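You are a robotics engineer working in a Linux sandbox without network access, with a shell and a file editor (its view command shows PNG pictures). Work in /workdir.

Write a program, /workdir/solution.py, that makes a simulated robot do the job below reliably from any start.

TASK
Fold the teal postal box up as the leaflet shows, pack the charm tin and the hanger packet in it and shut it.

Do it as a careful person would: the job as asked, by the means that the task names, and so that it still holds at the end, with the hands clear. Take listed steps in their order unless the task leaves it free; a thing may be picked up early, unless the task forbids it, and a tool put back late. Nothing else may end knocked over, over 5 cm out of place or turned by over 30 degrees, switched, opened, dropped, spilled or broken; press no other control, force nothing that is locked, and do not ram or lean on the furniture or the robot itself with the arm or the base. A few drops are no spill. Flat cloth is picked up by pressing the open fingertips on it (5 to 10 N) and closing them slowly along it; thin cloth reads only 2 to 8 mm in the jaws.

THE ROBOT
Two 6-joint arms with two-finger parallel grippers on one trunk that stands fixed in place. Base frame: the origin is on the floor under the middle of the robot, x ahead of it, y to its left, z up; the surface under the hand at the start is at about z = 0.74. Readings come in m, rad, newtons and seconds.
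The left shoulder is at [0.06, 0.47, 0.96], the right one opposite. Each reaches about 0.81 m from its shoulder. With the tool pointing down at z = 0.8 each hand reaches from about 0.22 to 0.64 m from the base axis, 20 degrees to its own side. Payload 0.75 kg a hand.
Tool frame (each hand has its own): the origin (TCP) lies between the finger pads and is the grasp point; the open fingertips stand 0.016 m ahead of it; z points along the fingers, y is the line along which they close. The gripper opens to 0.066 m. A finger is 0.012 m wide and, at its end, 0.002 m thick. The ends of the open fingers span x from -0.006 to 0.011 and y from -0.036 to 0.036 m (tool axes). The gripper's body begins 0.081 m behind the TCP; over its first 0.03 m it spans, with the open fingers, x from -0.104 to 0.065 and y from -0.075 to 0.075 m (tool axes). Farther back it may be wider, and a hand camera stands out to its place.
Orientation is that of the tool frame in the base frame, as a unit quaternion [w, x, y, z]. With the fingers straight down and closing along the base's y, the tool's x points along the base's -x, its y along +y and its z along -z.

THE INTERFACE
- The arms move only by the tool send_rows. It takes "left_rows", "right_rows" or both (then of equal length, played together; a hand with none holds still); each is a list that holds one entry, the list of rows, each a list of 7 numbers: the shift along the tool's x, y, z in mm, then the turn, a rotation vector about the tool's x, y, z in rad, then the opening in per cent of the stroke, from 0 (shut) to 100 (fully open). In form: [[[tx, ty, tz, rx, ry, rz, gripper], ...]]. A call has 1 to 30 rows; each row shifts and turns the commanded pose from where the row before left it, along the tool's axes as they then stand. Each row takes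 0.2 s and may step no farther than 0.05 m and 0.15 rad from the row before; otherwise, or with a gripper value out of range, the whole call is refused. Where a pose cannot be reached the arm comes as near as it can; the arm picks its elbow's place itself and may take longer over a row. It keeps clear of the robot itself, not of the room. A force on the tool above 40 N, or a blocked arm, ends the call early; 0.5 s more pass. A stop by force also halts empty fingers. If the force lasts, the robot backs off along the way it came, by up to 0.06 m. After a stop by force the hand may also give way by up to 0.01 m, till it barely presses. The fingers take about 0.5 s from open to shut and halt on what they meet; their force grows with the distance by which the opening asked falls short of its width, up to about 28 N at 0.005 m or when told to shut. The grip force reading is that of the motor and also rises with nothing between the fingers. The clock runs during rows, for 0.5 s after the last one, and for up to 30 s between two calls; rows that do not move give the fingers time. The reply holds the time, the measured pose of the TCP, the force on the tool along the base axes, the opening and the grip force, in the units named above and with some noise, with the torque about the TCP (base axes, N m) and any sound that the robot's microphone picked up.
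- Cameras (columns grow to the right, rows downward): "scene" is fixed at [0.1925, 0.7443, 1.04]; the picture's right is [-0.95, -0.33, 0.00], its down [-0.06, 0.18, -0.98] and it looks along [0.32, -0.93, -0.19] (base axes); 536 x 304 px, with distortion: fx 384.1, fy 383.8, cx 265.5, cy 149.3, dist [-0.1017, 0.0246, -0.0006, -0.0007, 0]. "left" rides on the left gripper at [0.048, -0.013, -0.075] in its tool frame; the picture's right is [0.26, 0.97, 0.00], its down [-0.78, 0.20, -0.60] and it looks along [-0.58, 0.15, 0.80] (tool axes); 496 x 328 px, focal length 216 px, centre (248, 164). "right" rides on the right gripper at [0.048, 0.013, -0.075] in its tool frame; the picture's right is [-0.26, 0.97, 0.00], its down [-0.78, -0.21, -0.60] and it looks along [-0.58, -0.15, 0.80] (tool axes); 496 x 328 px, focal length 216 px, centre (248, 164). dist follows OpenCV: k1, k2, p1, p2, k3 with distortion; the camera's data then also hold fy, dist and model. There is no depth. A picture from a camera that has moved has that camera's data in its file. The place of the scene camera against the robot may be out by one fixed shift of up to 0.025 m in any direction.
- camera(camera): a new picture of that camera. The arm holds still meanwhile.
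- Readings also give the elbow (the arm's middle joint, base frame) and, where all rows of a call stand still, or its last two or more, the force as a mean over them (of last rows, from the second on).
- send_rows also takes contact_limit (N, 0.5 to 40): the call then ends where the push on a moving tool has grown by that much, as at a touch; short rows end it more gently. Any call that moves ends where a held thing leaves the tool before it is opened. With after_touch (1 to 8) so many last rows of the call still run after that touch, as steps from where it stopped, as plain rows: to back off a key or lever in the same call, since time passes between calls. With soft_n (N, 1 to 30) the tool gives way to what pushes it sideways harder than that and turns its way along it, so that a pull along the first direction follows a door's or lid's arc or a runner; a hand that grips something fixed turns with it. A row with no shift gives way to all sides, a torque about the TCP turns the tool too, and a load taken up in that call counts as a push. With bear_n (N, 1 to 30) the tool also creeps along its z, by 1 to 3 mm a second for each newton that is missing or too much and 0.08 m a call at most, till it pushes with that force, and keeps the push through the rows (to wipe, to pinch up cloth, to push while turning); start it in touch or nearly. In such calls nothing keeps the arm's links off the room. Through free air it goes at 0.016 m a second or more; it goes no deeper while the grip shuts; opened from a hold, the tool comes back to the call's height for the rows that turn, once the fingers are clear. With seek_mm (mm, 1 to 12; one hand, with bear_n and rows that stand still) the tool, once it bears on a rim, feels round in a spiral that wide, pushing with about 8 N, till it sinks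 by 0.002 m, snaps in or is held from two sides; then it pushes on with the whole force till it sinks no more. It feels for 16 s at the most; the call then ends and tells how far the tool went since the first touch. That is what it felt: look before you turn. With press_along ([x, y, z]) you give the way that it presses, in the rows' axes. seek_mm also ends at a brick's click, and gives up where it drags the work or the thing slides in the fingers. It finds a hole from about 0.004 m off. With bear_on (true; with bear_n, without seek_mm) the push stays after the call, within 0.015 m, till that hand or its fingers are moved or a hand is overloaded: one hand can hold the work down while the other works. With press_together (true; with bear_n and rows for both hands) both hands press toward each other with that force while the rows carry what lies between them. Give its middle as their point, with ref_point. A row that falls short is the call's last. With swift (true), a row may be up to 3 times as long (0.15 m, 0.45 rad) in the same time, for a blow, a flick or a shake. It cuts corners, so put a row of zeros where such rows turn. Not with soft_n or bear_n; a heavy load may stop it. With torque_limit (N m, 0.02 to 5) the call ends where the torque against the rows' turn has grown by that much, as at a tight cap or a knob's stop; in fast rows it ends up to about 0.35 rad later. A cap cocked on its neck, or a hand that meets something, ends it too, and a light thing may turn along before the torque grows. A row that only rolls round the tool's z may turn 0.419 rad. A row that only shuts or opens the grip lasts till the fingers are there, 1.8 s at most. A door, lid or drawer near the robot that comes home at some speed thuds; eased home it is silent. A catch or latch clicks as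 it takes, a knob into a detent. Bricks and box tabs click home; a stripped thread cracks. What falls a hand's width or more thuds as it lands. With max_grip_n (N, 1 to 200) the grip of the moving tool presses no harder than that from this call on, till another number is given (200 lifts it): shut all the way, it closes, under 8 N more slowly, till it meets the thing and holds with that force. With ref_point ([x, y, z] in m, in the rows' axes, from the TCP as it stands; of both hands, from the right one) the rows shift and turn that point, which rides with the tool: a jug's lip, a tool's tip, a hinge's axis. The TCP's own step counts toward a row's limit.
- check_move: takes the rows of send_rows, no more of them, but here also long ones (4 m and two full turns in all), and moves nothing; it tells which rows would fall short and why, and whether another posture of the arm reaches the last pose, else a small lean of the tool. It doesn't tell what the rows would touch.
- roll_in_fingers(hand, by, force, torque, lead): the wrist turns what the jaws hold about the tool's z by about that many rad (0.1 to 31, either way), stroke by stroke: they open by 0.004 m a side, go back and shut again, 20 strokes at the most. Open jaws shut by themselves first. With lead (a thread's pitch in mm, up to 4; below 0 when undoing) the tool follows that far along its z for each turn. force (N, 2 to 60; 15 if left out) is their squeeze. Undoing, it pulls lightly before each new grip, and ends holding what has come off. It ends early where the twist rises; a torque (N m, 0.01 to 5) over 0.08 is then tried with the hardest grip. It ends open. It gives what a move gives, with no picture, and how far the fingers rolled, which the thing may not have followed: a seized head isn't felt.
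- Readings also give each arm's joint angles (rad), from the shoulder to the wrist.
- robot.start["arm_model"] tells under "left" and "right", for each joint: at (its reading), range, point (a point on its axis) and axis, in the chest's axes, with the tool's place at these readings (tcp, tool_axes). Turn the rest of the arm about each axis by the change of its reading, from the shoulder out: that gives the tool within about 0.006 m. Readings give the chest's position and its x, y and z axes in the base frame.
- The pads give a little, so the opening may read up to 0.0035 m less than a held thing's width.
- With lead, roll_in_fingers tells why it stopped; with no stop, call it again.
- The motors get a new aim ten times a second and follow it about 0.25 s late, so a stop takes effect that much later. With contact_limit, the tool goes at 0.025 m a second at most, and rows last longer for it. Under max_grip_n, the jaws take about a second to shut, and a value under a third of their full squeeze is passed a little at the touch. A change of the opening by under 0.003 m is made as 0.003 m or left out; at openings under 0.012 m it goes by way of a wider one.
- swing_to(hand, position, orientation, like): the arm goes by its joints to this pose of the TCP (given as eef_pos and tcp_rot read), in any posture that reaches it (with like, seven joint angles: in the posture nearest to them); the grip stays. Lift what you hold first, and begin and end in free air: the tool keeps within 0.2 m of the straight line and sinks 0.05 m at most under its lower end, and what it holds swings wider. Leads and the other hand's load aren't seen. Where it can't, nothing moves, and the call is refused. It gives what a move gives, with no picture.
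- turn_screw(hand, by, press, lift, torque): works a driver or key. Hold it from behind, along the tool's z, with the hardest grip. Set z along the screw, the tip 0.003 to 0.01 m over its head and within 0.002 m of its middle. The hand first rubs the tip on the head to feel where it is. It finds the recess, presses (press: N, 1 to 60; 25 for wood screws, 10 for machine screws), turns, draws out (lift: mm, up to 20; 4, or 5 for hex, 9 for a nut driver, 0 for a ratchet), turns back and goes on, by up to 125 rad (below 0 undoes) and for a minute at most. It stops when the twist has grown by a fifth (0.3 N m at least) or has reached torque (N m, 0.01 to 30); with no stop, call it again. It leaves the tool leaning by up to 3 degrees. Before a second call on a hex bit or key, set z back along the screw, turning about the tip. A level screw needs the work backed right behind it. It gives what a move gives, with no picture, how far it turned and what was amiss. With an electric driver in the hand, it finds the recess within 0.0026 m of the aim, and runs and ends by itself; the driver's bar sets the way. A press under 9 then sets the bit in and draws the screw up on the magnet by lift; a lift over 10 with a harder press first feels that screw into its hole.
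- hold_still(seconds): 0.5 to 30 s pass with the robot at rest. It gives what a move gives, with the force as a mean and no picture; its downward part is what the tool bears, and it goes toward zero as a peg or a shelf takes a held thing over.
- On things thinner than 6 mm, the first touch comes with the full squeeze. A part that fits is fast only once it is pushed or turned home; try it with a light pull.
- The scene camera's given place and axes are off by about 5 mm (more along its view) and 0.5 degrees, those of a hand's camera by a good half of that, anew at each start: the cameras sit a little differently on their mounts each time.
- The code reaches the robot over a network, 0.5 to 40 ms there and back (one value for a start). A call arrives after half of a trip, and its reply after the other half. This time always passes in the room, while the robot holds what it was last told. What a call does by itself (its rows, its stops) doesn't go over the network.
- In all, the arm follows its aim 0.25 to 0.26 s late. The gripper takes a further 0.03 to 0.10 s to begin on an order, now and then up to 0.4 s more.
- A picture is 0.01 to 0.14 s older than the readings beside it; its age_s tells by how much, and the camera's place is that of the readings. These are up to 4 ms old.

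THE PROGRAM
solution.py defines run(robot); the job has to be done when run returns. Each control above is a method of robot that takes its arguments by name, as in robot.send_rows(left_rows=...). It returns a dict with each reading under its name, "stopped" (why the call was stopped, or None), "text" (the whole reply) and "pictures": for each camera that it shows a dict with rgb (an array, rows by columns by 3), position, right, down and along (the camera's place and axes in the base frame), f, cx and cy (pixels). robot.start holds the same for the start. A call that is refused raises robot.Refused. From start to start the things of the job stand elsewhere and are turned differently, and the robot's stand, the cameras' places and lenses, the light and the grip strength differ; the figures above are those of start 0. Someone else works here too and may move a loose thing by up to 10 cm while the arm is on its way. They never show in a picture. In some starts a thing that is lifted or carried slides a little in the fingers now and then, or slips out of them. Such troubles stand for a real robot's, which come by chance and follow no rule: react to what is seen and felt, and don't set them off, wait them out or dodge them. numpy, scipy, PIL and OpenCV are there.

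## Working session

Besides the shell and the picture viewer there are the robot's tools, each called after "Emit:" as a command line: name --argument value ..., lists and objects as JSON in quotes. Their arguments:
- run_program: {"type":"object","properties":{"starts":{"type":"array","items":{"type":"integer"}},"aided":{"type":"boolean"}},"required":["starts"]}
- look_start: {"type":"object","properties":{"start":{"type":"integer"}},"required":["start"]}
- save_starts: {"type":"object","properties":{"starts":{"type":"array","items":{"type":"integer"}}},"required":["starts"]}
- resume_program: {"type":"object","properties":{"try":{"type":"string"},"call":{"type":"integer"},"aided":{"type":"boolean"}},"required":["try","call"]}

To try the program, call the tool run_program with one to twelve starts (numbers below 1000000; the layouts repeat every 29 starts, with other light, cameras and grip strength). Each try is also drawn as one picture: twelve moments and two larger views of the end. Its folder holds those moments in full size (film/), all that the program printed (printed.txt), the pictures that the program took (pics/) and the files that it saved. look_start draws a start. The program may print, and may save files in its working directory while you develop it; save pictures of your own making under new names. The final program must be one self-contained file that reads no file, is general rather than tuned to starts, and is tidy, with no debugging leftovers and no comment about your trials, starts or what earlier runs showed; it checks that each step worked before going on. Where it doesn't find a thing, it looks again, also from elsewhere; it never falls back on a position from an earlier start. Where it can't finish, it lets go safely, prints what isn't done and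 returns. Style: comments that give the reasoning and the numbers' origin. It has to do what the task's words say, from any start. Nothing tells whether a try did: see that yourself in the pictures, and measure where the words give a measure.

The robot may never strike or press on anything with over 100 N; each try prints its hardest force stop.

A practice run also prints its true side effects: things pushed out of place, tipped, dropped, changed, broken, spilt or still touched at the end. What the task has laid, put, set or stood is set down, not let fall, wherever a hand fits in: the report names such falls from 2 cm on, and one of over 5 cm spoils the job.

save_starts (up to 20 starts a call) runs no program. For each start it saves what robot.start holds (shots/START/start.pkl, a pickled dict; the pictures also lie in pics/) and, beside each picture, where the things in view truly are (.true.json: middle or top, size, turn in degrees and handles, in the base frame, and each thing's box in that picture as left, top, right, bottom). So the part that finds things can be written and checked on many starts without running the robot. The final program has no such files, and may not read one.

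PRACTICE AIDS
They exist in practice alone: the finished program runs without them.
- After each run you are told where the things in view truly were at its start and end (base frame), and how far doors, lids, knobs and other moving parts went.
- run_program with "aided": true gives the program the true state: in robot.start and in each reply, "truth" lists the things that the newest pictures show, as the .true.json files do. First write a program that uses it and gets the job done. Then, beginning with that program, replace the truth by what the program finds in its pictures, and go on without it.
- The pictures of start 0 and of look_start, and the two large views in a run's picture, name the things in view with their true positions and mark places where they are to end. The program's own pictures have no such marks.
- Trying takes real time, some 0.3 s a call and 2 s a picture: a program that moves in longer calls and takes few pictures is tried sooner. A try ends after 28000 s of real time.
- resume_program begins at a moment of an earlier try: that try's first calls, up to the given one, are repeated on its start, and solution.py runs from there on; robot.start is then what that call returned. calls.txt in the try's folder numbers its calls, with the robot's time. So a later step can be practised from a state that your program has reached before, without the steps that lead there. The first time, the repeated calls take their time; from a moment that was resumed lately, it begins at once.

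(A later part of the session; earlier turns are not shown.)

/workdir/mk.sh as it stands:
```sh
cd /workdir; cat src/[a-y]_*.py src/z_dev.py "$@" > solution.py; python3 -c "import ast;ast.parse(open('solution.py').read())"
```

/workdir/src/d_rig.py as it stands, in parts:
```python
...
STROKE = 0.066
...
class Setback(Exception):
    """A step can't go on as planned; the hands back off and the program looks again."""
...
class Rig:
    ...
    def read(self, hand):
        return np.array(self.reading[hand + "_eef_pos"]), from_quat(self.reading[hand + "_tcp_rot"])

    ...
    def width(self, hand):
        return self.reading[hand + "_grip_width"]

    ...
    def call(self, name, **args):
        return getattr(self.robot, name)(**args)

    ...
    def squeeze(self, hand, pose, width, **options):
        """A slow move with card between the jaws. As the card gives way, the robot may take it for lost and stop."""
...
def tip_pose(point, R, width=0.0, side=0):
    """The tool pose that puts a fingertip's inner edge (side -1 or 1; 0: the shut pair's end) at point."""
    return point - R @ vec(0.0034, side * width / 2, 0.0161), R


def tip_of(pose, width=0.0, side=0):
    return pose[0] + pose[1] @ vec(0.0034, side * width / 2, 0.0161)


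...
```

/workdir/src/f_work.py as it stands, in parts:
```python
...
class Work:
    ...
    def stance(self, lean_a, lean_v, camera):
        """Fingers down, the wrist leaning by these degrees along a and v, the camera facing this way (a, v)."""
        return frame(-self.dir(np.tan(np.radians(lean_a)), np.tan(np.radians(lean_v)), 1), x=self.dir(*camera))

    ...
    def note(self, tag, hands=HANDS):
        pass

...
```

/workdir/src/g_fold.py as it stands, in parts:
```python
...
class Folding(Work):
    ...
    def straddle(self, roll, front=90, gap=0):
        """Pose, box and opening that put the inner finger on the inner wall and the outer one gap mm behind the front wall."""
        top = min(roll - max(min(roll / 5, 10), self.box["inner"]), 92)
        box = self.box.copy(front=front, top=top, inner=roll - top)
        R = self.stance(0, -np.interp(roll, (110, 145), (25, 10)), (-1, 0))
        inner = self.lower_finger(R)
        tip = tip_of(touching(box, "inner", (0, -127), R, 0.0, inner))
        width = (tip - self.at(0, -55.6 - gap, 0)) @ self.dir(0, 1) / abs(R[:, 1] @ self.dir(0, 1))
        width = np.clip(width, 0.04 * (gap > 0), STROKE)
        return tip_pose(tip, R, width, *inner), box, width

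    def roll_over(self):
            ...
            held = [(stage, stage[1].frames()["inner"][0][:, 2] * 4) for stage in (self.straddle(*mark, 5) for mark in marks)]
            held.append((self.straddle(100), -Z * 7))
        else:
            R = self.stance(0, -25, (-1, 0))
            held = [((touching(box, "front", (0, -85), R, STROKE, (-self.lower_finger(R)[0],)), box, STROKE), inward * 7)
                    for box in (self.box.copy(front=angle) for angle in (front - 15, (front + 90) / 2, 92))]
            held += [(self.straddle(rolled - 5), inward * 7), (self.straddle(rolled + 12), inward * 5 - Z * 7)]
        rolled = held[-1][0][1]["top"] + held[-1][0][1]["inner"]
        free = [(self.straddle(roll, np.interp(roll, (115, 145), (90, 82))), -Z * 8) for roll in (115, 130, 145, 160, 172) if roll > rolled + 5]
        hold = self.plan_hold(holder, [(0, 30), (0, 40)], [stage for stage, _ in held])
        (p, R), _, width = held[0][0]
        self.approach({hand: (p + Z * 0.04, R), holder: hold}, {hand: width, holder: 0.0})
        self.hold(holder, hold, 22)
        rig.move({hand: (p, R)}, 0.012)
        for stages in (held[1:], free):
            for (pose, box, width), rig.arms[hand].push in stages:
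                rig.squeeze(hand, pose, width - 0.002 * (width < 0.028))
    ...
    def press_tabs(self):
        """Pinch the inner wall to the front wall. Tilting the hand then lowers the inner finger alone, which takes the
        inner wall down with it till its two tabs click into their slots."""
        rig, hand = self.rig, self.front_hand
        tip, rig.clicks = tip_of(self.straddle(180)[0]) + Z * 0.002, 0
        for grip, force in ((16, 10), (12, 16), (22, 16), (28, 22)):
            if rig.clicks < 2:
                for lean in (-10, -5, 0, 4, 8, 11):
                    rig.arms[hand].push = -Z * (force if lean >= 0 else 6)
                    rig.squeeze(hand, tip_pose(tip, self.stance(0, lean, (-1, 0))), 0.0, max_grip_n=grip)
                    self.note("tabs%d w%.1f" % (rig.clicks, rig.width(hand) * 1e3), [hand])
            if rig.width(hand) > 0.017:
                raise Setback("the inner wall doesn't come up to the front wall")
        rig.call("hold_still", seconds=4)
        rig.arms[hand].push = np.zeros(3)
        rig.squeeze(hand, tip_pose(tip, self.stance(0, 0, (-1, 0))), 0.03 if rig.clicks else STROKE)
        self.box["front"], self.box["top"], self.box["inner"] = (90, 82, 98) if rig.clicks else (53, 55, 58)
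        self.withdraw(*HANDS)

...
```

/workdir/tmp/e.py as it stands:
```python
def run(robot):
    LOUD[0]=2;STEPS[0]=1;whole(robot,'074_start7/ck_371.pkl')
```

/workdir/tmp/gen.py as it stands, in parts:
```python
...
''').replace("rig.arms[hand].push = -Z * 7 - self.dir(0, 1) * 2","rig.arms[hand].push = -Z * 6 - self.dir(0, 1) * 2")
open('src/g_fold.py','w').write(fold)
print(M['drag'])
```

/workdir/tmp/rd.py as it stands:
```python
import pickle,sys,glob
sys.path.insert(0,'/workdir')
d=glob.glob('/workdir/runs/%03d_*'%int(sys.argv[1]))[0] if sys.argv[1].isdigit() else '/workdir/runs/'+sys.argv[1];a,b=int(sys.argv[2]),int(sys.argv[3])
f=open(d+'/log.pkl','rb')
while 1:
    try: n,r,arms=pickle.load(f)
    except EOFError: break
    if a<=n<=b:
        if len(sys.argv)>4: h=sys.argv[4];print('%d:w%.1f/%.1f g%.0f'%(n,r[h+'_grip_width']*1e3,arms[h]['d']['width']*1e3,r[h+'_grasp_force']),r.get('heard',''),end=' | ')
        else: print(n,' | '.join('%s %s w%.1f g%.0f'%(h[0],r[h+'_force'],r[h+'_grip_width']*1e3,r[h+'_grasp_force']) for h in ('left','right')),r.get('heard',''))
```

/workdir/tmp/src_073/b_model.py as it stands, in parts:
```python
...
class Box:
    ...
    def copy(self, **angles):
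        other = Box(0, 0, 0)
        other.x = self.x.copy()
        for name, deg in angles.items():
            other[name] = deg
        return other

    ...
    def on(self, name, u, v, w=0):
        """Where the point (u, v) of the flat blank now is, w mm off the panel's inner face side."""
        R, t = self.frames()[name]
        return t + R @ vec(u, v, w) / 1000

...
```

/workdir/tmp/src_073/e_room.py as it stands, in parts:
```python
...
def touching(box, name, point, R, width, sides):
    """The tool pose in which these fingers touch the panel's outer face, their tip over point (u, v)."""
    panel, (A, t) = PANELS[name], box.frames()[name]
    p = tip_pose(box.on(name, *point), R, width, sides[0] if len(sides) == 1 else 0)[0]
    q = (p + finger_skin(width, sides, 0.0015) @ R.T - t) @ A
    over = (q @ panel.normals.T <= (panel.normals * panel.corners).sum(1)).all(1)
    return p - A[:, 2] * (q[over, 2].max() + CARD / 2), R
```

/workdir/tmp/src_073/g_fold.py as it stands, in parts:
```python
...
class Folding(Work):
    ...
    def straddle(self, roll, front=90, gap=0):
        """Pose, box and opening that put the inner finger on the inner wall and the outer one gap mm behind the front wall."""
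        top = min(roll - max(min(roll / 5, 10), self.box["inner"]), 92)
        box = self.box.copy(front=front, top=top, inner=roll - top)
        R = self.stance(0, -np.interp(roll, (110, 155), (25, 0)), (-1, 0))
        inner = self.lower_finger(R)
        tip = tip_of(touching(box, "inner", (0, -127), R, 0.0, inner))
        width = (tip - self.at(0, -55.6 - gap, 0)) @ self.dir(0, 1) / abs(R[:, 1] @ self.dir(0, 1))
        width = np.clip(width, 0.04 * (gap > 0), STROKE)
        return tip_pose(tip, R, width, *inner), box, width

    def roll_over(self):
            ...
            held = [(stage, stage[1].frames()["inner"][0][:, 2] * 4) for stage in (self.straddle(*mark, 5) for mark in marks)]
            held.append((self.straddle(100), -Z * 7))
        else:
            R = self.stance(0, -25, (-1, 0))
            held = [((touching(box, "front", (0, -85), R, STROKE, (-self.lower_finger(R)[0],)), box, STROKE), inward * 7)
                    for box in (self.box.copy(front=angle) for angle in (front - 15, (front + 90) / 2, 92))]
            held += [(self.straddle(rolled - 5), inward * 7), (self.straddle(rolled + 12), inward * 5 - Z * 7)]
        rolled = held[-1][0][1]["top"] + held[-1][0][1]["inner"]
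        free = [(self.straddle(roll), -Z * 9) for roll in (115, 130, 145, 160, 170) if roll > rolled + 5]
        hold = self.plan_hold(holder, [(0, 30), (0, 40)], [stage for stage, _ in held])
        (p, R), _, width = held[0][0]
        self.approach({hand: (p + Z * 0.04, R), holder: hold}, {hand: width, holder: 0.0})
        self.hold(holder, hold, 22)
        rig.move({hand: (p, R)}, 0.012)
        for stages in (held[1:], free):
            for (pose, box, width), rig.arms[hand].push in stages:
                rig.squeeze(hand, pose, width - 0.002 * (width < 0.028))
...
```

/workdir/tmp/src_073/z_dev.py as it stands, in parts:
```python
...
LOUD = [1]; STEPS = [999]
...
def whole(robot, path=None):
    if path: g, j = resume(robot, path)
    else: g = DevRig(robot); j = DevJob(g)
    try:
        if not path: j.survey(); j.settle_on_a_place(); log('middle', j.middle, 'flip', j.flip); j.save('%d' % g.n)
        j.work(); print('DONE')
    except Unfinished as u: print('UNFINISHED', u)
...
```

Emit:
resume_program --try "074_start7" --call 371 --aided true

```text
start 7: the program ran to its end; ended at 630 s after 55 calls; force stops 0; side effects: none; picture: runs/076_start7/film.png
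truly, at the start (base frame, m): teal postal box middle [0.367, -0.003, 0.741], turned -138.0 degrees; charm tin middle [0.548, 0.265, 0.748], turned 93.0 degrees; teal postal box inside top [0.368, -0.004, 0.743], turned -138.0 degrees; hanger packet middle [0.375, -0.245, 0.748], turned 167.0 degrees; teal postal box right lid wing middle [0.4, -0.168, 0.741], turned to 0.0 degrees (shut 90.0, open 0.0); teal postal box lid flap middle [0.505, -0.156, 0.741], turned to 0.0 degrees (shut 90.0, open 0.0); teal postal box right back ear middle [0.345, -0.121, 0.741], turned to 0.0 degrees (shut 90.0, open 0.0); teal postal box lid middle [0.462, -0.108, 0.741], turned to -0.0 degrees (shut 90.0, open 0.0); teal postal box back wall middle [0.416, -0.058, 0.741], turned to -0.0 degrees (shut 90.0, open 0.0); teal postal box right side middle [0.296, -0.067, 0.741], turned to 0.0 degrees (shut 90.0, open 0.0); teal postal box left lid wing middle [0.528, -0.052, 0.741], turned to 0.0 degrees (shut 90.0, open 0.0); teal postal box left back ear middle [0.487, 0.007, 0.741], turned to 0.0 degrees (shut 90.0, open 0.0); teal postal box right front ear middle [0.246, -0.012, 0.741], turned to -0.0 degrees (shut 90.0, open 0.0); box leaflet middle [0.732, -0.099, 0.873], turned -85.0 degrees; teal postal box left side middle [0.438, 0.062, 0.741], turned to 0.0 degrees (shut 90.0, open 0.0); glass cabochon middle [0.4, -0.5, 0.758], turned -90.0 degrees
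truly, at the end (base frame, m): teal postal box middle [0.367, -0.021, 0.742], turned -177.0 degrees; charm tin middle [0.548, 0.265, 0.748], turned 93.0 degrees; teal postal box inside top [0.367, -0.022, 0.743], turned -177.0 degrees; hanger packet middle [0.525, -0.244, 0.748], turned 179.0 degrees; teal postal box inner wall middle [0.364, 0.039, 0.79], turned to 37.0 degrees (shut 90.0, open 0.0); teal postal box wall top middle [0.363, 0.056, 0.776], turned to 56.9 degrees (shut 90.0, open 0.0); teal postal box left front ear middle [0.416, 0.033, 0.761], turned to 88.7 degrees (shut 90.0, open 0.0); teal postal box lid flap middle [0.376, -0.223, 0.77], turned to 0.9 degrees (shut 90.0, open 0.0); teal postal box lid middle [0.373, -0.161, 0.754], turned to 14.5 degrees (shut 90.0, open 0.0); teal postal box front wall middle [0.363, 0.045, 0.757], turned to 52.7 degrees (shut 90.0, open 0.0); teal postal box left lid wing middle [0.459, -0.159, 0.754], turned to 0.1 degrees (shut 90.0, open 0.0); teal postal box left back ear middle [0.423, -0.069, 0.761], turned to 89.0 degrees (shut 90.0, open 0.0); teal postal box right front ear middle [0.312, 0.028, 0.761], turned to 89.1 degrees (shut 90.0, open 0.0); teal postal box left side middle [0.443, -0.017, 0.761], turned to 90.4 degrees (shut 90.0, open 0.0); teal postal box back wall middle [0.37, -0.094, 0.742], turned to -0.0 degrees (shut 90.0, open 0.0); teal postal box right back ear middle [0.315, -0.074, 0.761], turned to 89.4 degrees (shut 90.0, open 0.0)
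truly, parts that move: teal postal box right lid wing turns from 90 (shut) to 0 (open) degrees: 0 at the start, 0 to 0.1 on the way, 0.1 at the end; teal postal box lid flap turns from 90 (shut) to 0 (open) degrees: 0 at the start, 0 to 0.9 on the way, 0.9 at the end; teal postal box right back ear turns from 90 (shut) to 0 (open) degrees: 0 at the start, 0 to 89.6 on the way, 89.4 at the end; teal postal box lid turns from 90 (shut) to 0 (open) degrees: -0 at the start, -0 to 14.5 on the way, 14.5 at the end; teal postal box back wall turns from 90 (shut) to 0 (open) degrees: -0 at the start, -0 to 0.4 on the way, -0 at the end; teal postal box right side turns from 90 (shut) to 0 (open) degrees: 0 at the start, 0 to 90.6 on the way, 90.4 at the end; teal postal box left lid wing turns from 90 (shut) to 0 (open) degrees: 0 at the start, 0 to 0.1 on the way, 0.1 at the end; teal postal box left back ear turns from 90 (shut) to 0 (open) degrees: 0 at the start, 0 to 89.2 on the way, 89 at the end
folding the inner wall: the inner wall doesn't come up to the front wall
UNFINISHED dev limit
```

```bash
cd /workdir; cut -c1-170 runs/076_start7/log.txt | tail -n +7
```

```text
r100   #390 F [ -3.2 -39.6  25.4] e[-3.1 -1.5 -3.6] F[ 1  0 -5] top=97 inner=12 fearR=93 fearL=93 
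r115   #394 F [ -3.7 -38.1  19.1] e[-3.6  0.9 -3.9] F[-1 -4 -2] top=99 inner=24 fearR=91 fearL=91 
r130   #396 F [ -4.2 -41.3  15.7] e[-4.1  0.3 -6. ] F[-2 -5  0] inner=42 sideL=91 fearL=90 
  #397 ['stopped in row 3 (left hand): the held thing left the tool; the commanded pose is now the measured one']
r145   #399 F [ -0.2 -47.7  16.1] e[-0.1 -3.1 -3.8] F[ 0  0 -5] (0.365 -0.012 -177) front=88 top=98 inner=59 fearR=89 
r160   #401 F [  0.1 -48.3  15.3] e[ 0.1 -0.9 -0.8] F[ 0  0 -8] 
r172   #403 F [ -0.2 -48.8  15.5] e[-0.2  1.1  1.4] F[ 0  0 -9] 
tabs0 w18.9#405 F [ -0.3 -49.   15.6] e[-0.3  0.9  1.4] F[ 1  1 -8] 
tabs0 w19.2#407 F [ -0.4 -49.6  14.5] e[-0.4  0.3  0.4] F[ 0  0 -7] (0.364 -0.010 -178) 
tabs0 w20.2#409 F [ -0.4 -49.7  13.8] e[-0.4  0.2 -0.3] F[  0   0 -10] 
tabs0 w21.0#411 F [ -0.5 -49.1  13.5] e[-0.5  0.8 -0.7] F[-1 -1 -9] front=90 top=90 inner=67 
tabs0 w22.3#413 F [ -0.6 -49.   12.7] e[-0.5  0.9 -1.5] F[-1 -2 -7] 
tabs0 w23.9#415 F [ -0.4 -49.1  12.4] e[-0.4  0.8 -1.8] F[-1 -2 -7] top=89 inner=69 fearR=93 fearL=93 
!! folding the inner wall: the inner wall doesn't come up to the front wall
  fit [4.3 2.3] 0.1 m0.77
  inspect #426 (0.367 -0.021 -177) front=53 top=57 inner=37 lid=15 fearR=89 fearL=89 
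== folding the inner wall #426
!! UNFINISHED dev limit
```

```bash
cd /workdir; python3 - <<'E'
p='src/g_fold.py';s=open(p).read()
s=s.replace("""np.interp(roll, (110, 145), (25, 10))""","""np.interp(roll, (100, 135), (25, 0))""")
s=s.replace("free = [(self.straddle(roll, np.interp(roll, (115, 145), (90, 82))), -Z * 8) for roll in (115, 130, 145, 160, 172) if roll > rolled + 5]",
"free = [(self.straddle(roll), -Z * 8) for roll in (112, 124, 136, 147) if roll > rolled + 5]")
a=s.index("        tip, rig.clicks = tip_of(self.straddle(180)[0]) + Z * 0.002, 0");b=s.index("        self.box[\"front\"], self.box[\"top\"], self.box[\"inner\"] = (90")
s=s[:a]+'''        rig.clicks = 0

        def tilt(lean, force, grip, width=0.0):
            rig.arms[hand].push = -Z * force
            tip = self.box.copy(front=90 + min(lean, 0)).on("front", 0, -68, 3.3)
            rig.squeeze(hand, tip_pose(tip, self.stance(0, lean, (-1, 0))), width, max_grip_n=grip)
            self.note("tabs%d %d w%.1f" % (rig.clicks, lean, rig.width(hand) * 1e3), [hand])

        for lean in (-5, -10, -16, -22):
            if rig.width(hand) > 0.0115:
                tilt(lean, 5, 20)
        if rig.width(hand) > 0.015:
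            raise Setback("the inner wall doesn't come up to the front wall")
        for grip, force in ((16, 10), (12, 16), (22, 16), (28, 22)):
            if rig.clicks < 2:
                for lean in (-5, 0, 4, 8, 11):
                    tilt(lean, force if lean >= 0 else 6, grip)
        rig.call("hold_still", seconds=4)
        tilt(0, 0, 200, 0.03 if rig.clicks else STROKE)
'''+s[b:]
open(p,'w').write(s)
E
sh mk.sh tmp/e.py
```

```text
(no output)
```

Emit:
resume_program --try "074_start7" --call 371 --aided true

```text
start 7: the program ran to its end; ended at 625 s after 50 calls; force stops 0; side effects: none; picture: runs/077_start7/film.png
truly, at the start (base frame, m): teal postal box middle [0.367, -0.003, 0.741], turned -138.0 degrees; charm tin middle [0.548, 0.265, 0.748], turned 93.0 degrees; teal postal box inside top [0.368, -0.004, 0.743], turned -138.0 degrees; hanger packet middle [0.375, -0.245, 0.748], turned 167.0 degrees; teal postal box right lid wing middle [0.4, -0.168, 0.741], turned to 0.0 degrees (shut 90.0, open 0.0); teal postal box lid flap middle [0.505, -0.156, 0.741], turned to 0.0 degrees (shut 90.0, open 0.0); teal postal box right back ear middle [0.345, -0.121, 0.741], turned to 0.0 degrees (shut 90.0, open 0.0); teal postal box lid middle [0.462, -0.108, 0.741], turned to -0.0 degrees (shut 90.0, open 0.0); teal postal box back wall middle [0.416, -0.058, 0.741], turned to -0.0 degrees (shut 90.0, open 0.0); teal postal box right side middle [0.296, -0.067, 0.741], turned to 0.0 degrees (shut 90.0, open 0.0); teal postal box left lid wing middle [0.528, -0.052, 0.741], turned to 0.0 degrees (shut 90.0, open 0.0); teal postal box left back ear middle [0.487, 0.007, 0.741], turned to 0.0 degrees (shut 90.0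, open 0.0); teal postal box right front ear middle [0.246, -0.012, 0.741], turned to -0.0 degrees (shut 90.0, open 0.0); box leaflet middle [0.732, -0.099, 0.873], turned -85.0 degrees; teal postal box left side middle [0.438, 0.062, 0.741], turned to 0.0 degrees (shut 90.0, open 0.0); glass cabochon middle [0.4, -0.5, 0.758], turned -90.0 degrees
truly, at the end (base frame, m): teal postal box middle [0.363, -0.014, 0.742], turned -177.0 degrees; charm tin middle [0.548, 0.265, 0.748], turned 93.0 degrees; teal postal box inside top [0.363, -0.016, 0.743], turned -177.0 degrees; hanger packet middle [0.525, -0.244, 0.748], turned 179.0 degrees; teal postal box inner wall middle [0.361, 0.046, 0.79], turned to 33.6 degrees (shut 90.0, open 0.0); teal postal box wall top middle [0.36, 0.062, 0.776], turned to 57.0 degrees (shut 90.0, open 0.0); teal postal box left front ear middle [0.413, 0.039, 0.761], turned to 88.7 degrees (shut 90.0, open 0.0); teal postal box front wall middle [0.36, 0.052, 0.757], turned to 52.7 degrees (shut 90.0, open 0.0); teal postal box lid middle [0.37, -0.155, 0.752], turned to 12.9 degrees (shut 90.0, open 0.0); teal postal box lid flap middle [0.372, -0.218, 0.766], turned to 0.9 degrees (shut 90.0, open 0.0); teal postal box left side middle [0.439, -0.011, 0.761], turned to 90.7 degrees (shut 90.0, open 0.0); teal postal box right front ear middle [0.309, 0.035, 0.761], turned to 88.6 degrees (shut 90.0, open 0.0); teal postal box left lid wing middle [0.455, -0.154, 0.753], turned to 0.1 degrees (shut 90.0, open 0.0); teal postal box left back ear middle [0.419, -0.063, 0.761], turned to 89.1 degrees (shut 90.0, open 0.0); teal postal box back wall middle [0.367, -0.088, 0.742], turned to -0.5 degrees (shut 90.0, open 0.0); teal postal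 box right back ear middle [0.312, -0.067, 0.761], turned to 89.4 degrees (shut 90.0, open 0.0)
truly, parts that move: teal postal box right lid wing turns from 90 (shut) to 0 (open) degrees: 0 at the start, 0 to 0.1 on the way, 0.1 at the end; teal postal box lid flap turns from 90 (shut) to 0 (open) degrees: 0 at the start, 0 to 0.9 on the way, 0.9 at the end; teal postal box right back ear turns from 90 (shut) to 0 (open) degrees: 0 at the start, 0 to 89.6 on the way, 89.4 at the end; teal postal box lid turns from 90 (shut) to 0 (open) degrees: -0 at the start, -0 to 13.8 on the way, 12.9 at the end; teal postal box back wall turns from 90 (shut) to 0 (open) degrees: -0 at the start, -0.6 to -0 on the way, -0.5 at the end; teal postal box right side turns from 90 (shut) to 0 (open) degrees: 0 at the start, 0 to 90.6 on the way, 90.6 at the end; teal postal box left lid wing turns from 90 (shut) to 0 (open) degrees: 0 at the start, 0 to 0.1 on the way, 0.1 at the end; teal postal box left back ear turns from 90 (shut) to 0 (open) degrees: 0 at the start, 0 to 89.2 on the way, 89.1 at the end
folding the inner wall: the inner wall doesn't come up to the front wall
UNFINISHED dev limit
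```

```bash
cd /workdir; cut -c1-170 runs/077_start7/log.txt | tail -n +7
```

```text
r100   #391 F [ -2.8 -40.7  24.8] e[-2.8 -2.6 -4.2] F[ 1  1 -5] top=97 inner=13 fearR=93 fearL=93 
r112   #395 F [ -3.9 -37.9  22.1] e[-3.9  0.9 -4.3] F[-1 -4 -2] top=99 inner=20 sideL=91 fearL=92 
r124   #397 F [ -4.1 -39.4  19. ] e[-4.1  0.5 -5. ] F[-1 -3 -2] inner=34 fearR=91 
r136   #399 F [ -4.2 -41.8  16.6] e[-4.2 -0.1 -5.1] F[ 0 -2 -3] inner=46 fearL=90 
  #400 ['stopped in row 2 (left hand): the held thing left the tool; the commanded pose is now the measured one']
r147   #402 F [ -3.3 -43.2  16.3] e[-3.2  0.4 -2. ] F[ 1  0 -6] front=90 inner=57 
tabs0 -5 w18.8#404 F [ -3.2 -49.4  16.8] e[-3.2  2.8  1.3] F[ 1  0 -6] (0.363 -0.011 -177) front=88 top=96 inner=61 tilt2
tabs0 -10 w18.6#406 F [ -3.4 -51.   17.5] e[-3.4  2.4  1.8] F[ 2  1 -8] tilt7
tabs0 -16 w18.6#408 F [ -3.4 -52.6  17.8] e[-3.3  2.3  2.2] F[ 2  2 -9] tilt12
tabs0 -22 w18.5#410 F [ -3.2 -54.2  18.2] e[-3.2  2.2  2.8] F[  3   3 -10] (0.363 -0.008 -178) tilt18
!! folding the inner wall: the inner wall doesn't come up to the front wall
  fit [4.4 1.8] -0.1 m0.78
  inspect #421 (0.363 -0.014 -177) front=53 top=57 inner=34 fearR=89 fearL=89 
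== folding the inner wall #421
!! UNFINISHED dev limit
```

```bash
cd /workdir/tmp; python3 vv.py 77 403 411 -c 2 -s 1.5 2>&1 | tail -1; ls ../runs/077_start7/film; ls ../runs/077_start7/v*.pkl | sed 's/.*v0*//;s/.pkl//' | tr '\n' ' '; python3 vv.py 77 402 410 -c 2 -s 1.5
```

```text
FileNotFoundError: [Errno 2] No such file or directory: '/workdir/runs/077_start7/v0403.pkl'
00_581s.png
01_581s.png
02_581s.png
03_581s.png
04_581s.png
05_612s.png
06_612s.png
07_625s.png
08_625s.png
09_625s.png
10_625s.png
11_625s.png
374 375 383 385 387 389 391 395 397 399 402 404 406 408 410 416 417 419 420 421 
```

View /workdir/tmp/m.png

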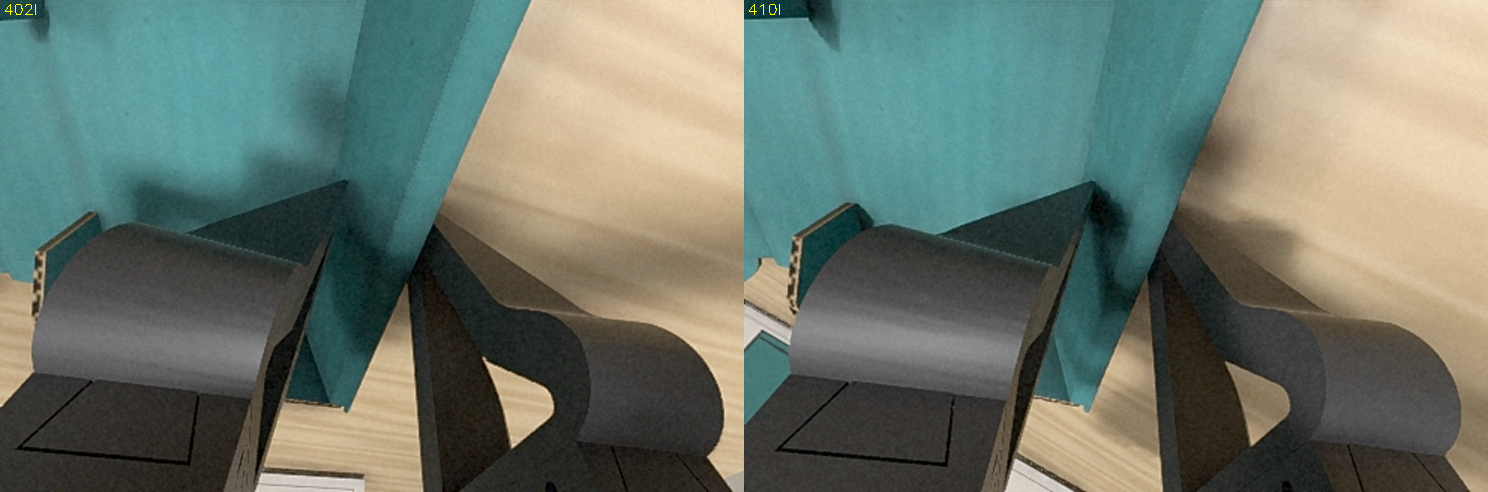

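```bash
cd /workdir; for s in 7 0; do awk '/folding the inner wall/{c++} c==2' runs/074_start$s/log.txt | head -16 | cut -c1-130; done; cp src/g_fold.py tmp/g_fold_077.py; cp tmp/src_073/g_fold.py src/g_fold.py; cat > tmp/e.py <<'E'
def run(robot):
    LOUD[0]=2;STEPS[0]=1;whole(robot,'074_start7/ck_407.pkl')
E
ls runs/074_start7/ck_4*; sh mk.sh tmp/e.py
```

```text
!! folding the inner wall: the inner wall doesn't come up to the front wall
  fit [4.  1.6] 0.8 m0.79
  inspect #408 (0.363 -0.025 -178) front=53 top=57 inner=37 lid=14 sideL=91 
!! folding the inner wall: the inner wall doesn't come up to the front wall
  fit [ 1.9 -4.4] -0.2 m0.72
  inspect #463 (0.360 -0.011 -178) front=53 top=57 inner=37 
runs/074_start7/ck_408.pkl
runs/074_start7/ck_443.pkl
runs/074_start7/ck_460.pkl
runs/074_start7/ck_49.pkl
```

```bash
cd /workdir; sed -i 's/ck_407/ck_408/' tmp/e.py; sh mk.sh tmp/e.py
```

```text
(no output)
```

Emit:
resume_program --try "074_start7" --call 408 --aided true

```text
start 7: the program ran to its end; ended at 675 s after 49 calls; force stops 0; side effects: none; picture: runs/078_start7/film.png
truly, at the start (base frame, m): teal postal box middle [0.367, -0.003, 0.741], turned -138.0 degrees; charm tin middle [0.548, 0.265, 0.748], turned 93.0 degrees; teal postal box inside top [0.368, -0.004, 0.743], turned -138.0 degrees; hanger packet middle [0.375, -0.245, 0.748], turned 167.0 degrees; teal postal box right lid wing middle [0.4, -0.168, 0.741], turned to 0.0 degrees (shut 90.0, open 0.0); teal postal box lid flap middle [0.505, -0.156, 0.741], turned to 0.0 degrees (shut 90.0, open 0.0); teal postal box right back ear middle [0.345, -0.121, 0.741], turned to 0.0 degrees (shut 90.0, open 0.0); teal postal box lid middle [0.462, -0.108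, 0.741], turned to -0.0 degrees (shut 90.0, open 0.0); teal postal box back wall middle [0.416, -0.058, 0.741], turned to -0.0 degrees (shut 90.0, open 0.0); teal postal box right side middle [0.296, -0.067, 0.741], turned to 0.0 degrees (shut 90.0, open 0.0); teal postal box left lid wing middle [0.528, -0.052, 0.741], turned to 0.0 degrees (shut 90.0, open 0.0); teal postal box left back ear middle [0.487, 0.007, 0.741], turned to 0.0 degrees (shut 90.0, open 0.0); teal postal box right front ear middle [0.246, -0.012, 0.741], turned to -0.0 degrees (shut 90.0, open 0.0); box leaflet middle [0.732, -0.099, 0.873], turned -85.0 degrees; teal postal box left side middle [0.438, 0.062, 0.741], turned to 0.0 degrees (shut 90.0, open 0.0); glass cabochon middle [0.4, -0.5, 0.758], turned -90.0 degrees
truly, at the end (base frame, m): teal postal box middle [0.374, -0.027, 0.742], turned -178.0 degrees; charm tin middle [0.548, 0.265, 0.748], turned 93.0 degrees; teal postal box inside top [0.374, -0.028, 0.743], turned -178.0 degrees; hanger packet middle [0.525, -0.244, 0.748], turned 179.0 degrees; teal postal box wall top middle [0.372, 0.024, 0.781], turned to 79.5 degrees (shut 90.0, open 0.0); teal postal box inner wall middle [0.372, 0.021, 0.763], turned to 99.2 degrees (shut 90.0, open 0.0); teal postal box front wall middle [0.372, 0.028, 0.761], turned to 89.3 degrees (shut 90.0, open 0.0); teal postal box lid flap middle [0.381, -0.229, 0.771], turned to 0.9 degrees (shut 90.0, open 0.0); teal postal box lid middle [0.379, -0.167, 0.754], turned to 14.6 degrees (shut 90.0, open 0.0); teal postal box left side middle [0.45, -0.024, 0.761], turned to 90.7 degrees (shut 90.0, open 0.0); teal postal box left lid wing middle [0.465, -0.167, 0.755], turned to 0.1 degrees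 (shut 90.0, open 0.0); teal postal box left back ear middle [0.43, -0.076, 0.761], turned to 88.9 degrees (shut 90.0, open 0.0); teal postal box right back ear middle [0.322, -0.079, 0.761], turned to 89.3 degrees (shut 90.0, open 0.0); teal postal box back wall middle [0.376, -0.1, 0.742], turned to 0.1 degrees (shut 90.0, open 0.0); teal postal box right lid wing middle [0.293, -0.172, 0.755], turned to 0.1 degrees (shut 90.0, open 0.0); teal postal box right side middle [0.298, -0.029, 0.761], turned to 90.7 degrees (shut 90.0, open 0.0)
truly, parts that move: teal postal box right lid wing turns from 90 (shut) to 0 (open) degrees: 0 at the start, 0 to 0.1 on the way, 0.1 at the end; teal postal box lid flap turns from 90 (shut) to 0 (open) degrees: 0 at the start, 0 to 0.9 on the way, 0.9 at the end; teal postal box right back ear turns from 90 (shut) to 0 (open) degrees: 0 at the start, 0 to 89.6 on the way, 89.3 at the end; teal postal box lid turns from 90 (shut) to 0 (open) degrees: -0 at the start, -0 to 14.6 on the way, 14.6 at the end; teal postal box back wall turns from 90 (shut) to 0 (open) degrees: -0 at the start, -0 to 1.5 on the way, 0.1 at the end; teal postal box right side turns from 90 (shut) to 0 (open) degrees: 0 at the start, 0 to 90.8 on the way, 90.7 at the end; teal postal box left lid wing turns from 90 (shut) to 0 (open) degrees: 0 at the start, 0 to 0.1 on the way, 0.1 at the end; teal postal box left back ear turns from 90 (shut) to 0 (open) degrees: 0 at the start, 0 to 89.2 on the way, 88.9 at the end
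UNFINISHED dev limit
```

```bash
cd /workdir; cut -c1-170 runs/078_start7/log.txt; python3 tmp/rd.py 78 418 450 left
```

```text
== folding the inner wall #408
  chose ((0, 30), 35, 0, 180) 0.004
r94    #419 F [ -7.5 -27.   45.6] e[-7.5  8.4  1.5] F[-1 -1  4] (0.363 -0.029 -178) front=82 
r94    #421 F [ -6.5 -21.8  46.4] e[-6.5  2.8  0.2] F[ 3  8 -1] front=91 fearL=90 
r89    #423 F [ -3.6 -30.1  41.3] e[-3.6  8.6  2.7] F[-3 -3  5] (0.369 -0.036 -179) front=88 
r106   #425 F [ -6.4 -34.4  26.1] e[-6.3  4.2 -2.7] F[-1 -1 -1] front=78 top=77 inner=46 fearL=89 
r115   #429 F [ -7.5 -39.3  16. ] e[-7.4 -0.2 -8.9] F[-1 -6  2] (0.368 -0.033 -180) front=85 inner=63 
r130   #431 F [ -6.6 -42.6  10.6] e[-6.6 -1.8 -9.6] F[-1 -4  1] (0.368 -0.025 180) front=87 top=88 inner=59 
r145   #433 F [ -6. -45.   9.] e[-6.  -1.7 -8.6] F[ 0 -2 -1] (0.370 -0.026 -178) top=91 inner=68 
r160   #435 F [ -5.6 -45.3   9.8] e[-5.6  1.  -5.4] F[ 0 -3 -3] front=88 inner=70 
r170   #437 F [ -6.3 -47.    9.9] e[-6.3  1.5 -3.9] F[ 1 -2 -5] top=84 inner=79 
tabs0 w8.5#439 F [ -4.8 -52.2   9.5] e[-4.7 -1.3 -5.6] F[ 1 -1 -1] (0.372 -0.025 -178) front=90 top=72 inner=108 tilt3
tabs0 w8.5#441 F [ -4.  -52.9   9.1] e[-4. -2. -6.] F[ 1  0 -5] top=75 inner=105 
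tabs0 w9.0#443 F [ -4.2 -53.2   8.7] e[-4.2 -2.3 -6.4] F[ 1  0 -5] top=79 inner=102 
  #444 ['heard: click, click']
tabs2 w9.7#445 F [ -3.6 -52.8   9.1] e[-3.6 -1.9 -6. ] F[ 0  0 -5] fearL=90 
tabs2 w10.4#447 F [ -2.1 -51.1  10.9] e[-2.1 -0.1 -4.2] F[-1 -2 -6] (0.374 -0.026 -178) back=1 tilt1
  fit [3.5 1.8] 0.7 m0.85
  inspect #457 inner=99 
== folding a wing #457
!! UNFINISHED dev limit
418:w65.9/66.0 g0  | 420:w65.9/66.0 g0  | 422:w37.4/37.1 g1  | 424:w37.2/37.5 g1  | 426:w38.5/37.5 g3  | 427:w37.9/37.5 g2  | 428:w35.4/35.7 g1  | 430:w30.7/30.5 g0  | 432:w21.1/22.8 g2  | 434:w20.4/16.6 g20  | 436:w18.8/12.1 g16  | 438:w8.5/0.0 g15  | 440:w8.5/0.0 g15  | 442:w9.0/0.0 g16  | 444:w9.7/0.0 g18 click, click | 446:w10.4/0.0 g19  | 448:w10.4/0.0 g19  | 449:w30.4/30.0 g0  | 450:w30.4/30.0 g0  | 
```

```bash
cd /workdir; python3 - <<'E'
p='src/g_fold.py';s=open(p).read()
s=s.replace("""np.interp(roll, (110, 155), (25, 0))""","""np.interp(roll, (100, 140), (25, 0))""")
s=s.replace("""touching(box, "inner", (0, -127), R, 0.0, inner)""","""touching(box, "inner", (0, np.interp(roll, (100, 140), (-127, -132))), R, 0.0, inner)""")
s=s.replace("free = [(self.straddle(roll), -Z * 9) for roll in (115, 130, 145, 160, 170) if roll > rolled + 5]",
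"free = [(self.straddle(roll), -Z * np.interp(roll, (115, 145), (6, 0))) for roll in (115, 130, 145, 160, 170) if roll > rolled + 5]")
s=s.replace("tip_of(self.straddle(180)[0]) + Z * 0.002, 0","tip_of(self.straddle(180)[0]) + Z * 0.004, 0")
s=s.replace("(force if lean >= 0 else 6)","(force if lean >= 0 else 0)")
open(p,'w').write(s)
E
sed -i 's/ck_408/ck_371/' tmp/e.py; sh mk.sh tmp/e.py
```

```text
(no output)
```

Emit:
resume_program --try "074_start7" --call 371 --aided true

```text
start 7: the program ran to its end; ended at 626 s after 51 calls; force stops 0; side effects: none; picture: runs/079_start7/film.png
truly, at the start (base frame, m): teal postal box middle [0.367, -0.003, 0.741], turned -138.0 degrees; charm tin middle [0.548, 0.265, 0.748], turned 93.0 degrees; teal postal box inside top [0.368, -0.004, 0.743], turned -138.0 degrees; hanger packet middle [0.375, -0.245, 0.748], turned 167.0 degrees; teal postal box right lid wing middle [0.4, -0.168, 0.741], turned to 0.0 degrees (shut 90.0, open 0.0); teal postal box lid flap middle [0.505, -0.156, 0.741], turned to 0.0 degrees (shut 90.0, open 0.0); teal postal box right back ear middle [0.345, -0.121, 0.741], turned to 0.0 degrees (shut 90.0, open 0.0); teal postal box lid middle [0.462, -0.108, 0.741], turned to -0.0 degrees (shut 90.0, open 0.0); teal postal box back wall middle [0.416, -0.058, 0.741], turned to -0.0 degrees (shut 90.0, open 0.0); teal postal box right side middle [0.296, -0.067, 0.741], turned to 0.0 degrees (shut 90.0, open 0.0); teal postal box left lid wing middle [0.528, -0.052, 0.741], turned to 0.0 degrees (shut 90.0, open 0.0); teal postal box left back ear middle [0.487, 0.007, 0.741], turned to 0.0 degrees (shut 90.0, open 0.0); teal postal box right front ear middle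 [0.246, -0.012, 0.741], turned to -0.0 degrees (shut 90.0, open 0.0); box leaflet middle [0.732, -0.099, 0.873], turned -85.0 degrees; teal postal box left side middle [0.438, 0.062, 0.741], turned to 0.0 degrees (shut 90.0, open 0.0); glass cabochon middle [0.4, -0.5, 0.758], turned -90.0 degrees
truly, at the end (base frame, m): teal postal box middle [0.361, -0.03, 0.742], turned -178.0 degrees; charm tin middle [0.548, 0.265, 0.748], turned 93.0 degrees; teal postal box inside top [0.361, -0.032, 0.743], turned -178.0 degrees; hanger packet middle [0.525, -0.244, 0.748], turned 179.0 degrees; teal postal box inner wall middle [0.358, 0.029, 0.79], turned to 35.9 degrees (shut 90.0, open 0.0); teal postal box wall top middle [0.357, 0.046, 0.776], turned to 56.9 degrees (shut 90.0, open 0.0); teal postal box left front ear middle [0.411, 0.023, 0.761], turned to 88.7 degrees (shut 90.0, open 0.0); teal postal box front wall middle [0.358, 0.036, 0.757], turned to 52.7 degrees (shut 90.0, open 0.0); teal postal box lid middle [0.367, -0.171, 0.753], turned to 14.0 degrees (shut 90.0, open 0.0); teal postal box lid flap middle [0.37, -0.233, 0.769], turned to 0.9 degrees (shut 90.0, open 0.0); teal postal box left back ear middle [0.417, -0.079, 0.761], turned to 89.0 degrees (shut 90.0, open 0.0); teal postal box right front ear middle [0.307, 0.019, 0.761], turned to 89.1 degrees (shut 90.0, open 0.0); teal postal box left lid wing middle [0.453, -0.169, 0.754], turned to 0.1 degrees (shut 90.0, open 0.0); teal postal box left side middle [0.437, -0.027, 0.761], turned to 90.7 degrees (shut 90.0, open 0.0); teal postal box back wall middle [0.364, -0.104, 0.742], turned to -0.0 degrees (shut 90.0, open 0.0); teal postal box right back ear middle [0.309, -0.083, 0.761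], turned to 89.4 degrees (shut 90.0, open 0.0)
truly, parts that move: teal postal box right lid wing turns from 90 (shut) to 0 (open) degrees: 0 at the start, 0 to 0.1 on the way, 0.1 at the end; teal postal box lid flap turns from 90 (shut) to 0 (open) degrees: 0 at the start, 0 to 0.9 on the way, 0.9 at the end; teal postal box right back ear turns from 90 (shut) to 0 (open) degrees: 0 at the start, 0 to 89.6 on the way, 89.4 at the end; teal postal box lid turns from 90 (shut) to 0 (open) degrees: -0 at the start, -0 to 14 on the way, 14 at the end; teal postal box back wall turns from 90 (shut) to 0 (open) degrees: -0 at the start, -0 to -0 on the way, -0 at the end; teal postal box right side turns from 90 (shut) to 0 (open) degrees: 0 at the start, 0 to 90.8 on the way, 90.6 at the end; teal postal box left lid wing turns from 90 (shut) to 0 (open) degrees: 0 at the start, 0 to 0.1 on the way, 0.1 at the end; teal postal box left back ear turns from 90 (shut) to 0 (open) degrees: 0 at the start, 0 to 89.2 on the way, 89 at the end
folding the inner wall: the inner wall doesn't come up to the front wall
UNFINISHED dev limit
```

```bash
cd /workdir; cut -c1-170 runs/079_start7/log.txt | tail -n +7; python3 tmp/rd.py 79 393 420 left
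```

```text
r100   #390 F [ -2.9 -40.3  25.9] e[-2.8 -2.2 -3.1] F[ 2  2 -7] top=96 inner=12 fearR=94 fearL=95 
r115   #394 F [ -3.2 -36.7  22.5] e[-3.2  1.5 -1.9] F[ 0 -2 -3] top=99 inner=19 sideL=91 fearL=93 
r130   #396 F [ -2.3 -36.8  19.8] e[-2.3  2.5  0.1] F[ 0 -2 -2] (0.362 -0.017 -178) inner=32 fearR=92 
r145   #398 F [ -1.9 -37.1  18.9] e[-1.9  4.7  4.2] F[ 0 -1 -3] (0.363 -0.019 -177) inner=45 fearL=91 
r160   #400 F [ -1.9 -37.8  18.7] e[-1.9  7.7  8.2] F[ 0 -2 -6] (0.363 -0.022 -177) front=90 inner=57 fearR=90 fearL=90 
r170   #402 F [ -1.9 -38.9  18.6] e[-1.9  9.2  9.7] F[ 0 -2 -7] front=88 top=97 inner=60 
tabs0 w17.6#404 F [ -2.7 -43.1  19.2] e[-2.7  7.8  7.1] F[ 1 -2 -5] (0.362 -0.018 -177) tilt2
tabs0 w18.1#406 F [ -2.4 -44.7  18.4] e[-2.4  6.2  6.3] F[  1  -1 -15] (0.362 -0.016 -178) 
tabs0 w19.0#408 F [ -2.3 -44.6  17.8] e[-2.3  6.3  5.7] F[  0  -2 -14] 
tabs0 w20.2#410 F [ -2.4 -44.3  17.4] e[-2.4  6.6  5.3] F[  0  -3 -13] front=90 top=92 inner=66 
tabs0 w21.3#412 F [ -2.4 -44.3  16.9] e[-2.4  6.6  4.8] F[ -1  -3 -12] top=88 inner=69 fearR=93 fearL=93 
!! folding the inner wall: the inner wall doesn't come up to the front wall
  fit [4.5 1.6] 0.8 m0.78
  inspect #422 (0.361 -0.030 -178) front=53 top=57 inner=36 fearR=89 fearL=89 
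== folding the inner wall #422
!! UNFINISHED dev limit
393:w36.3/36.2 g0  | 395:w30.9/32.7 g2  | 397:w25.3/25.6 g4  | 399:w19.5/18.3 g6  | 401:w18.1/12.9 g20  | 403:w17.6/0.0 g19  | 405:w18.1/0.0 g20  | 407:w19.0/0.0 g21  | 409:w20.2/0.0 g21  | 411:w21.3/0.0 g21  | 413:w46.3/46.3 g0  | 414:w46.3/46.3 g0  | 415:w46.3/46.3 g0  | 416:w65.9/66.0 g0  | 419:w65.9/66.0 g0  | 
```

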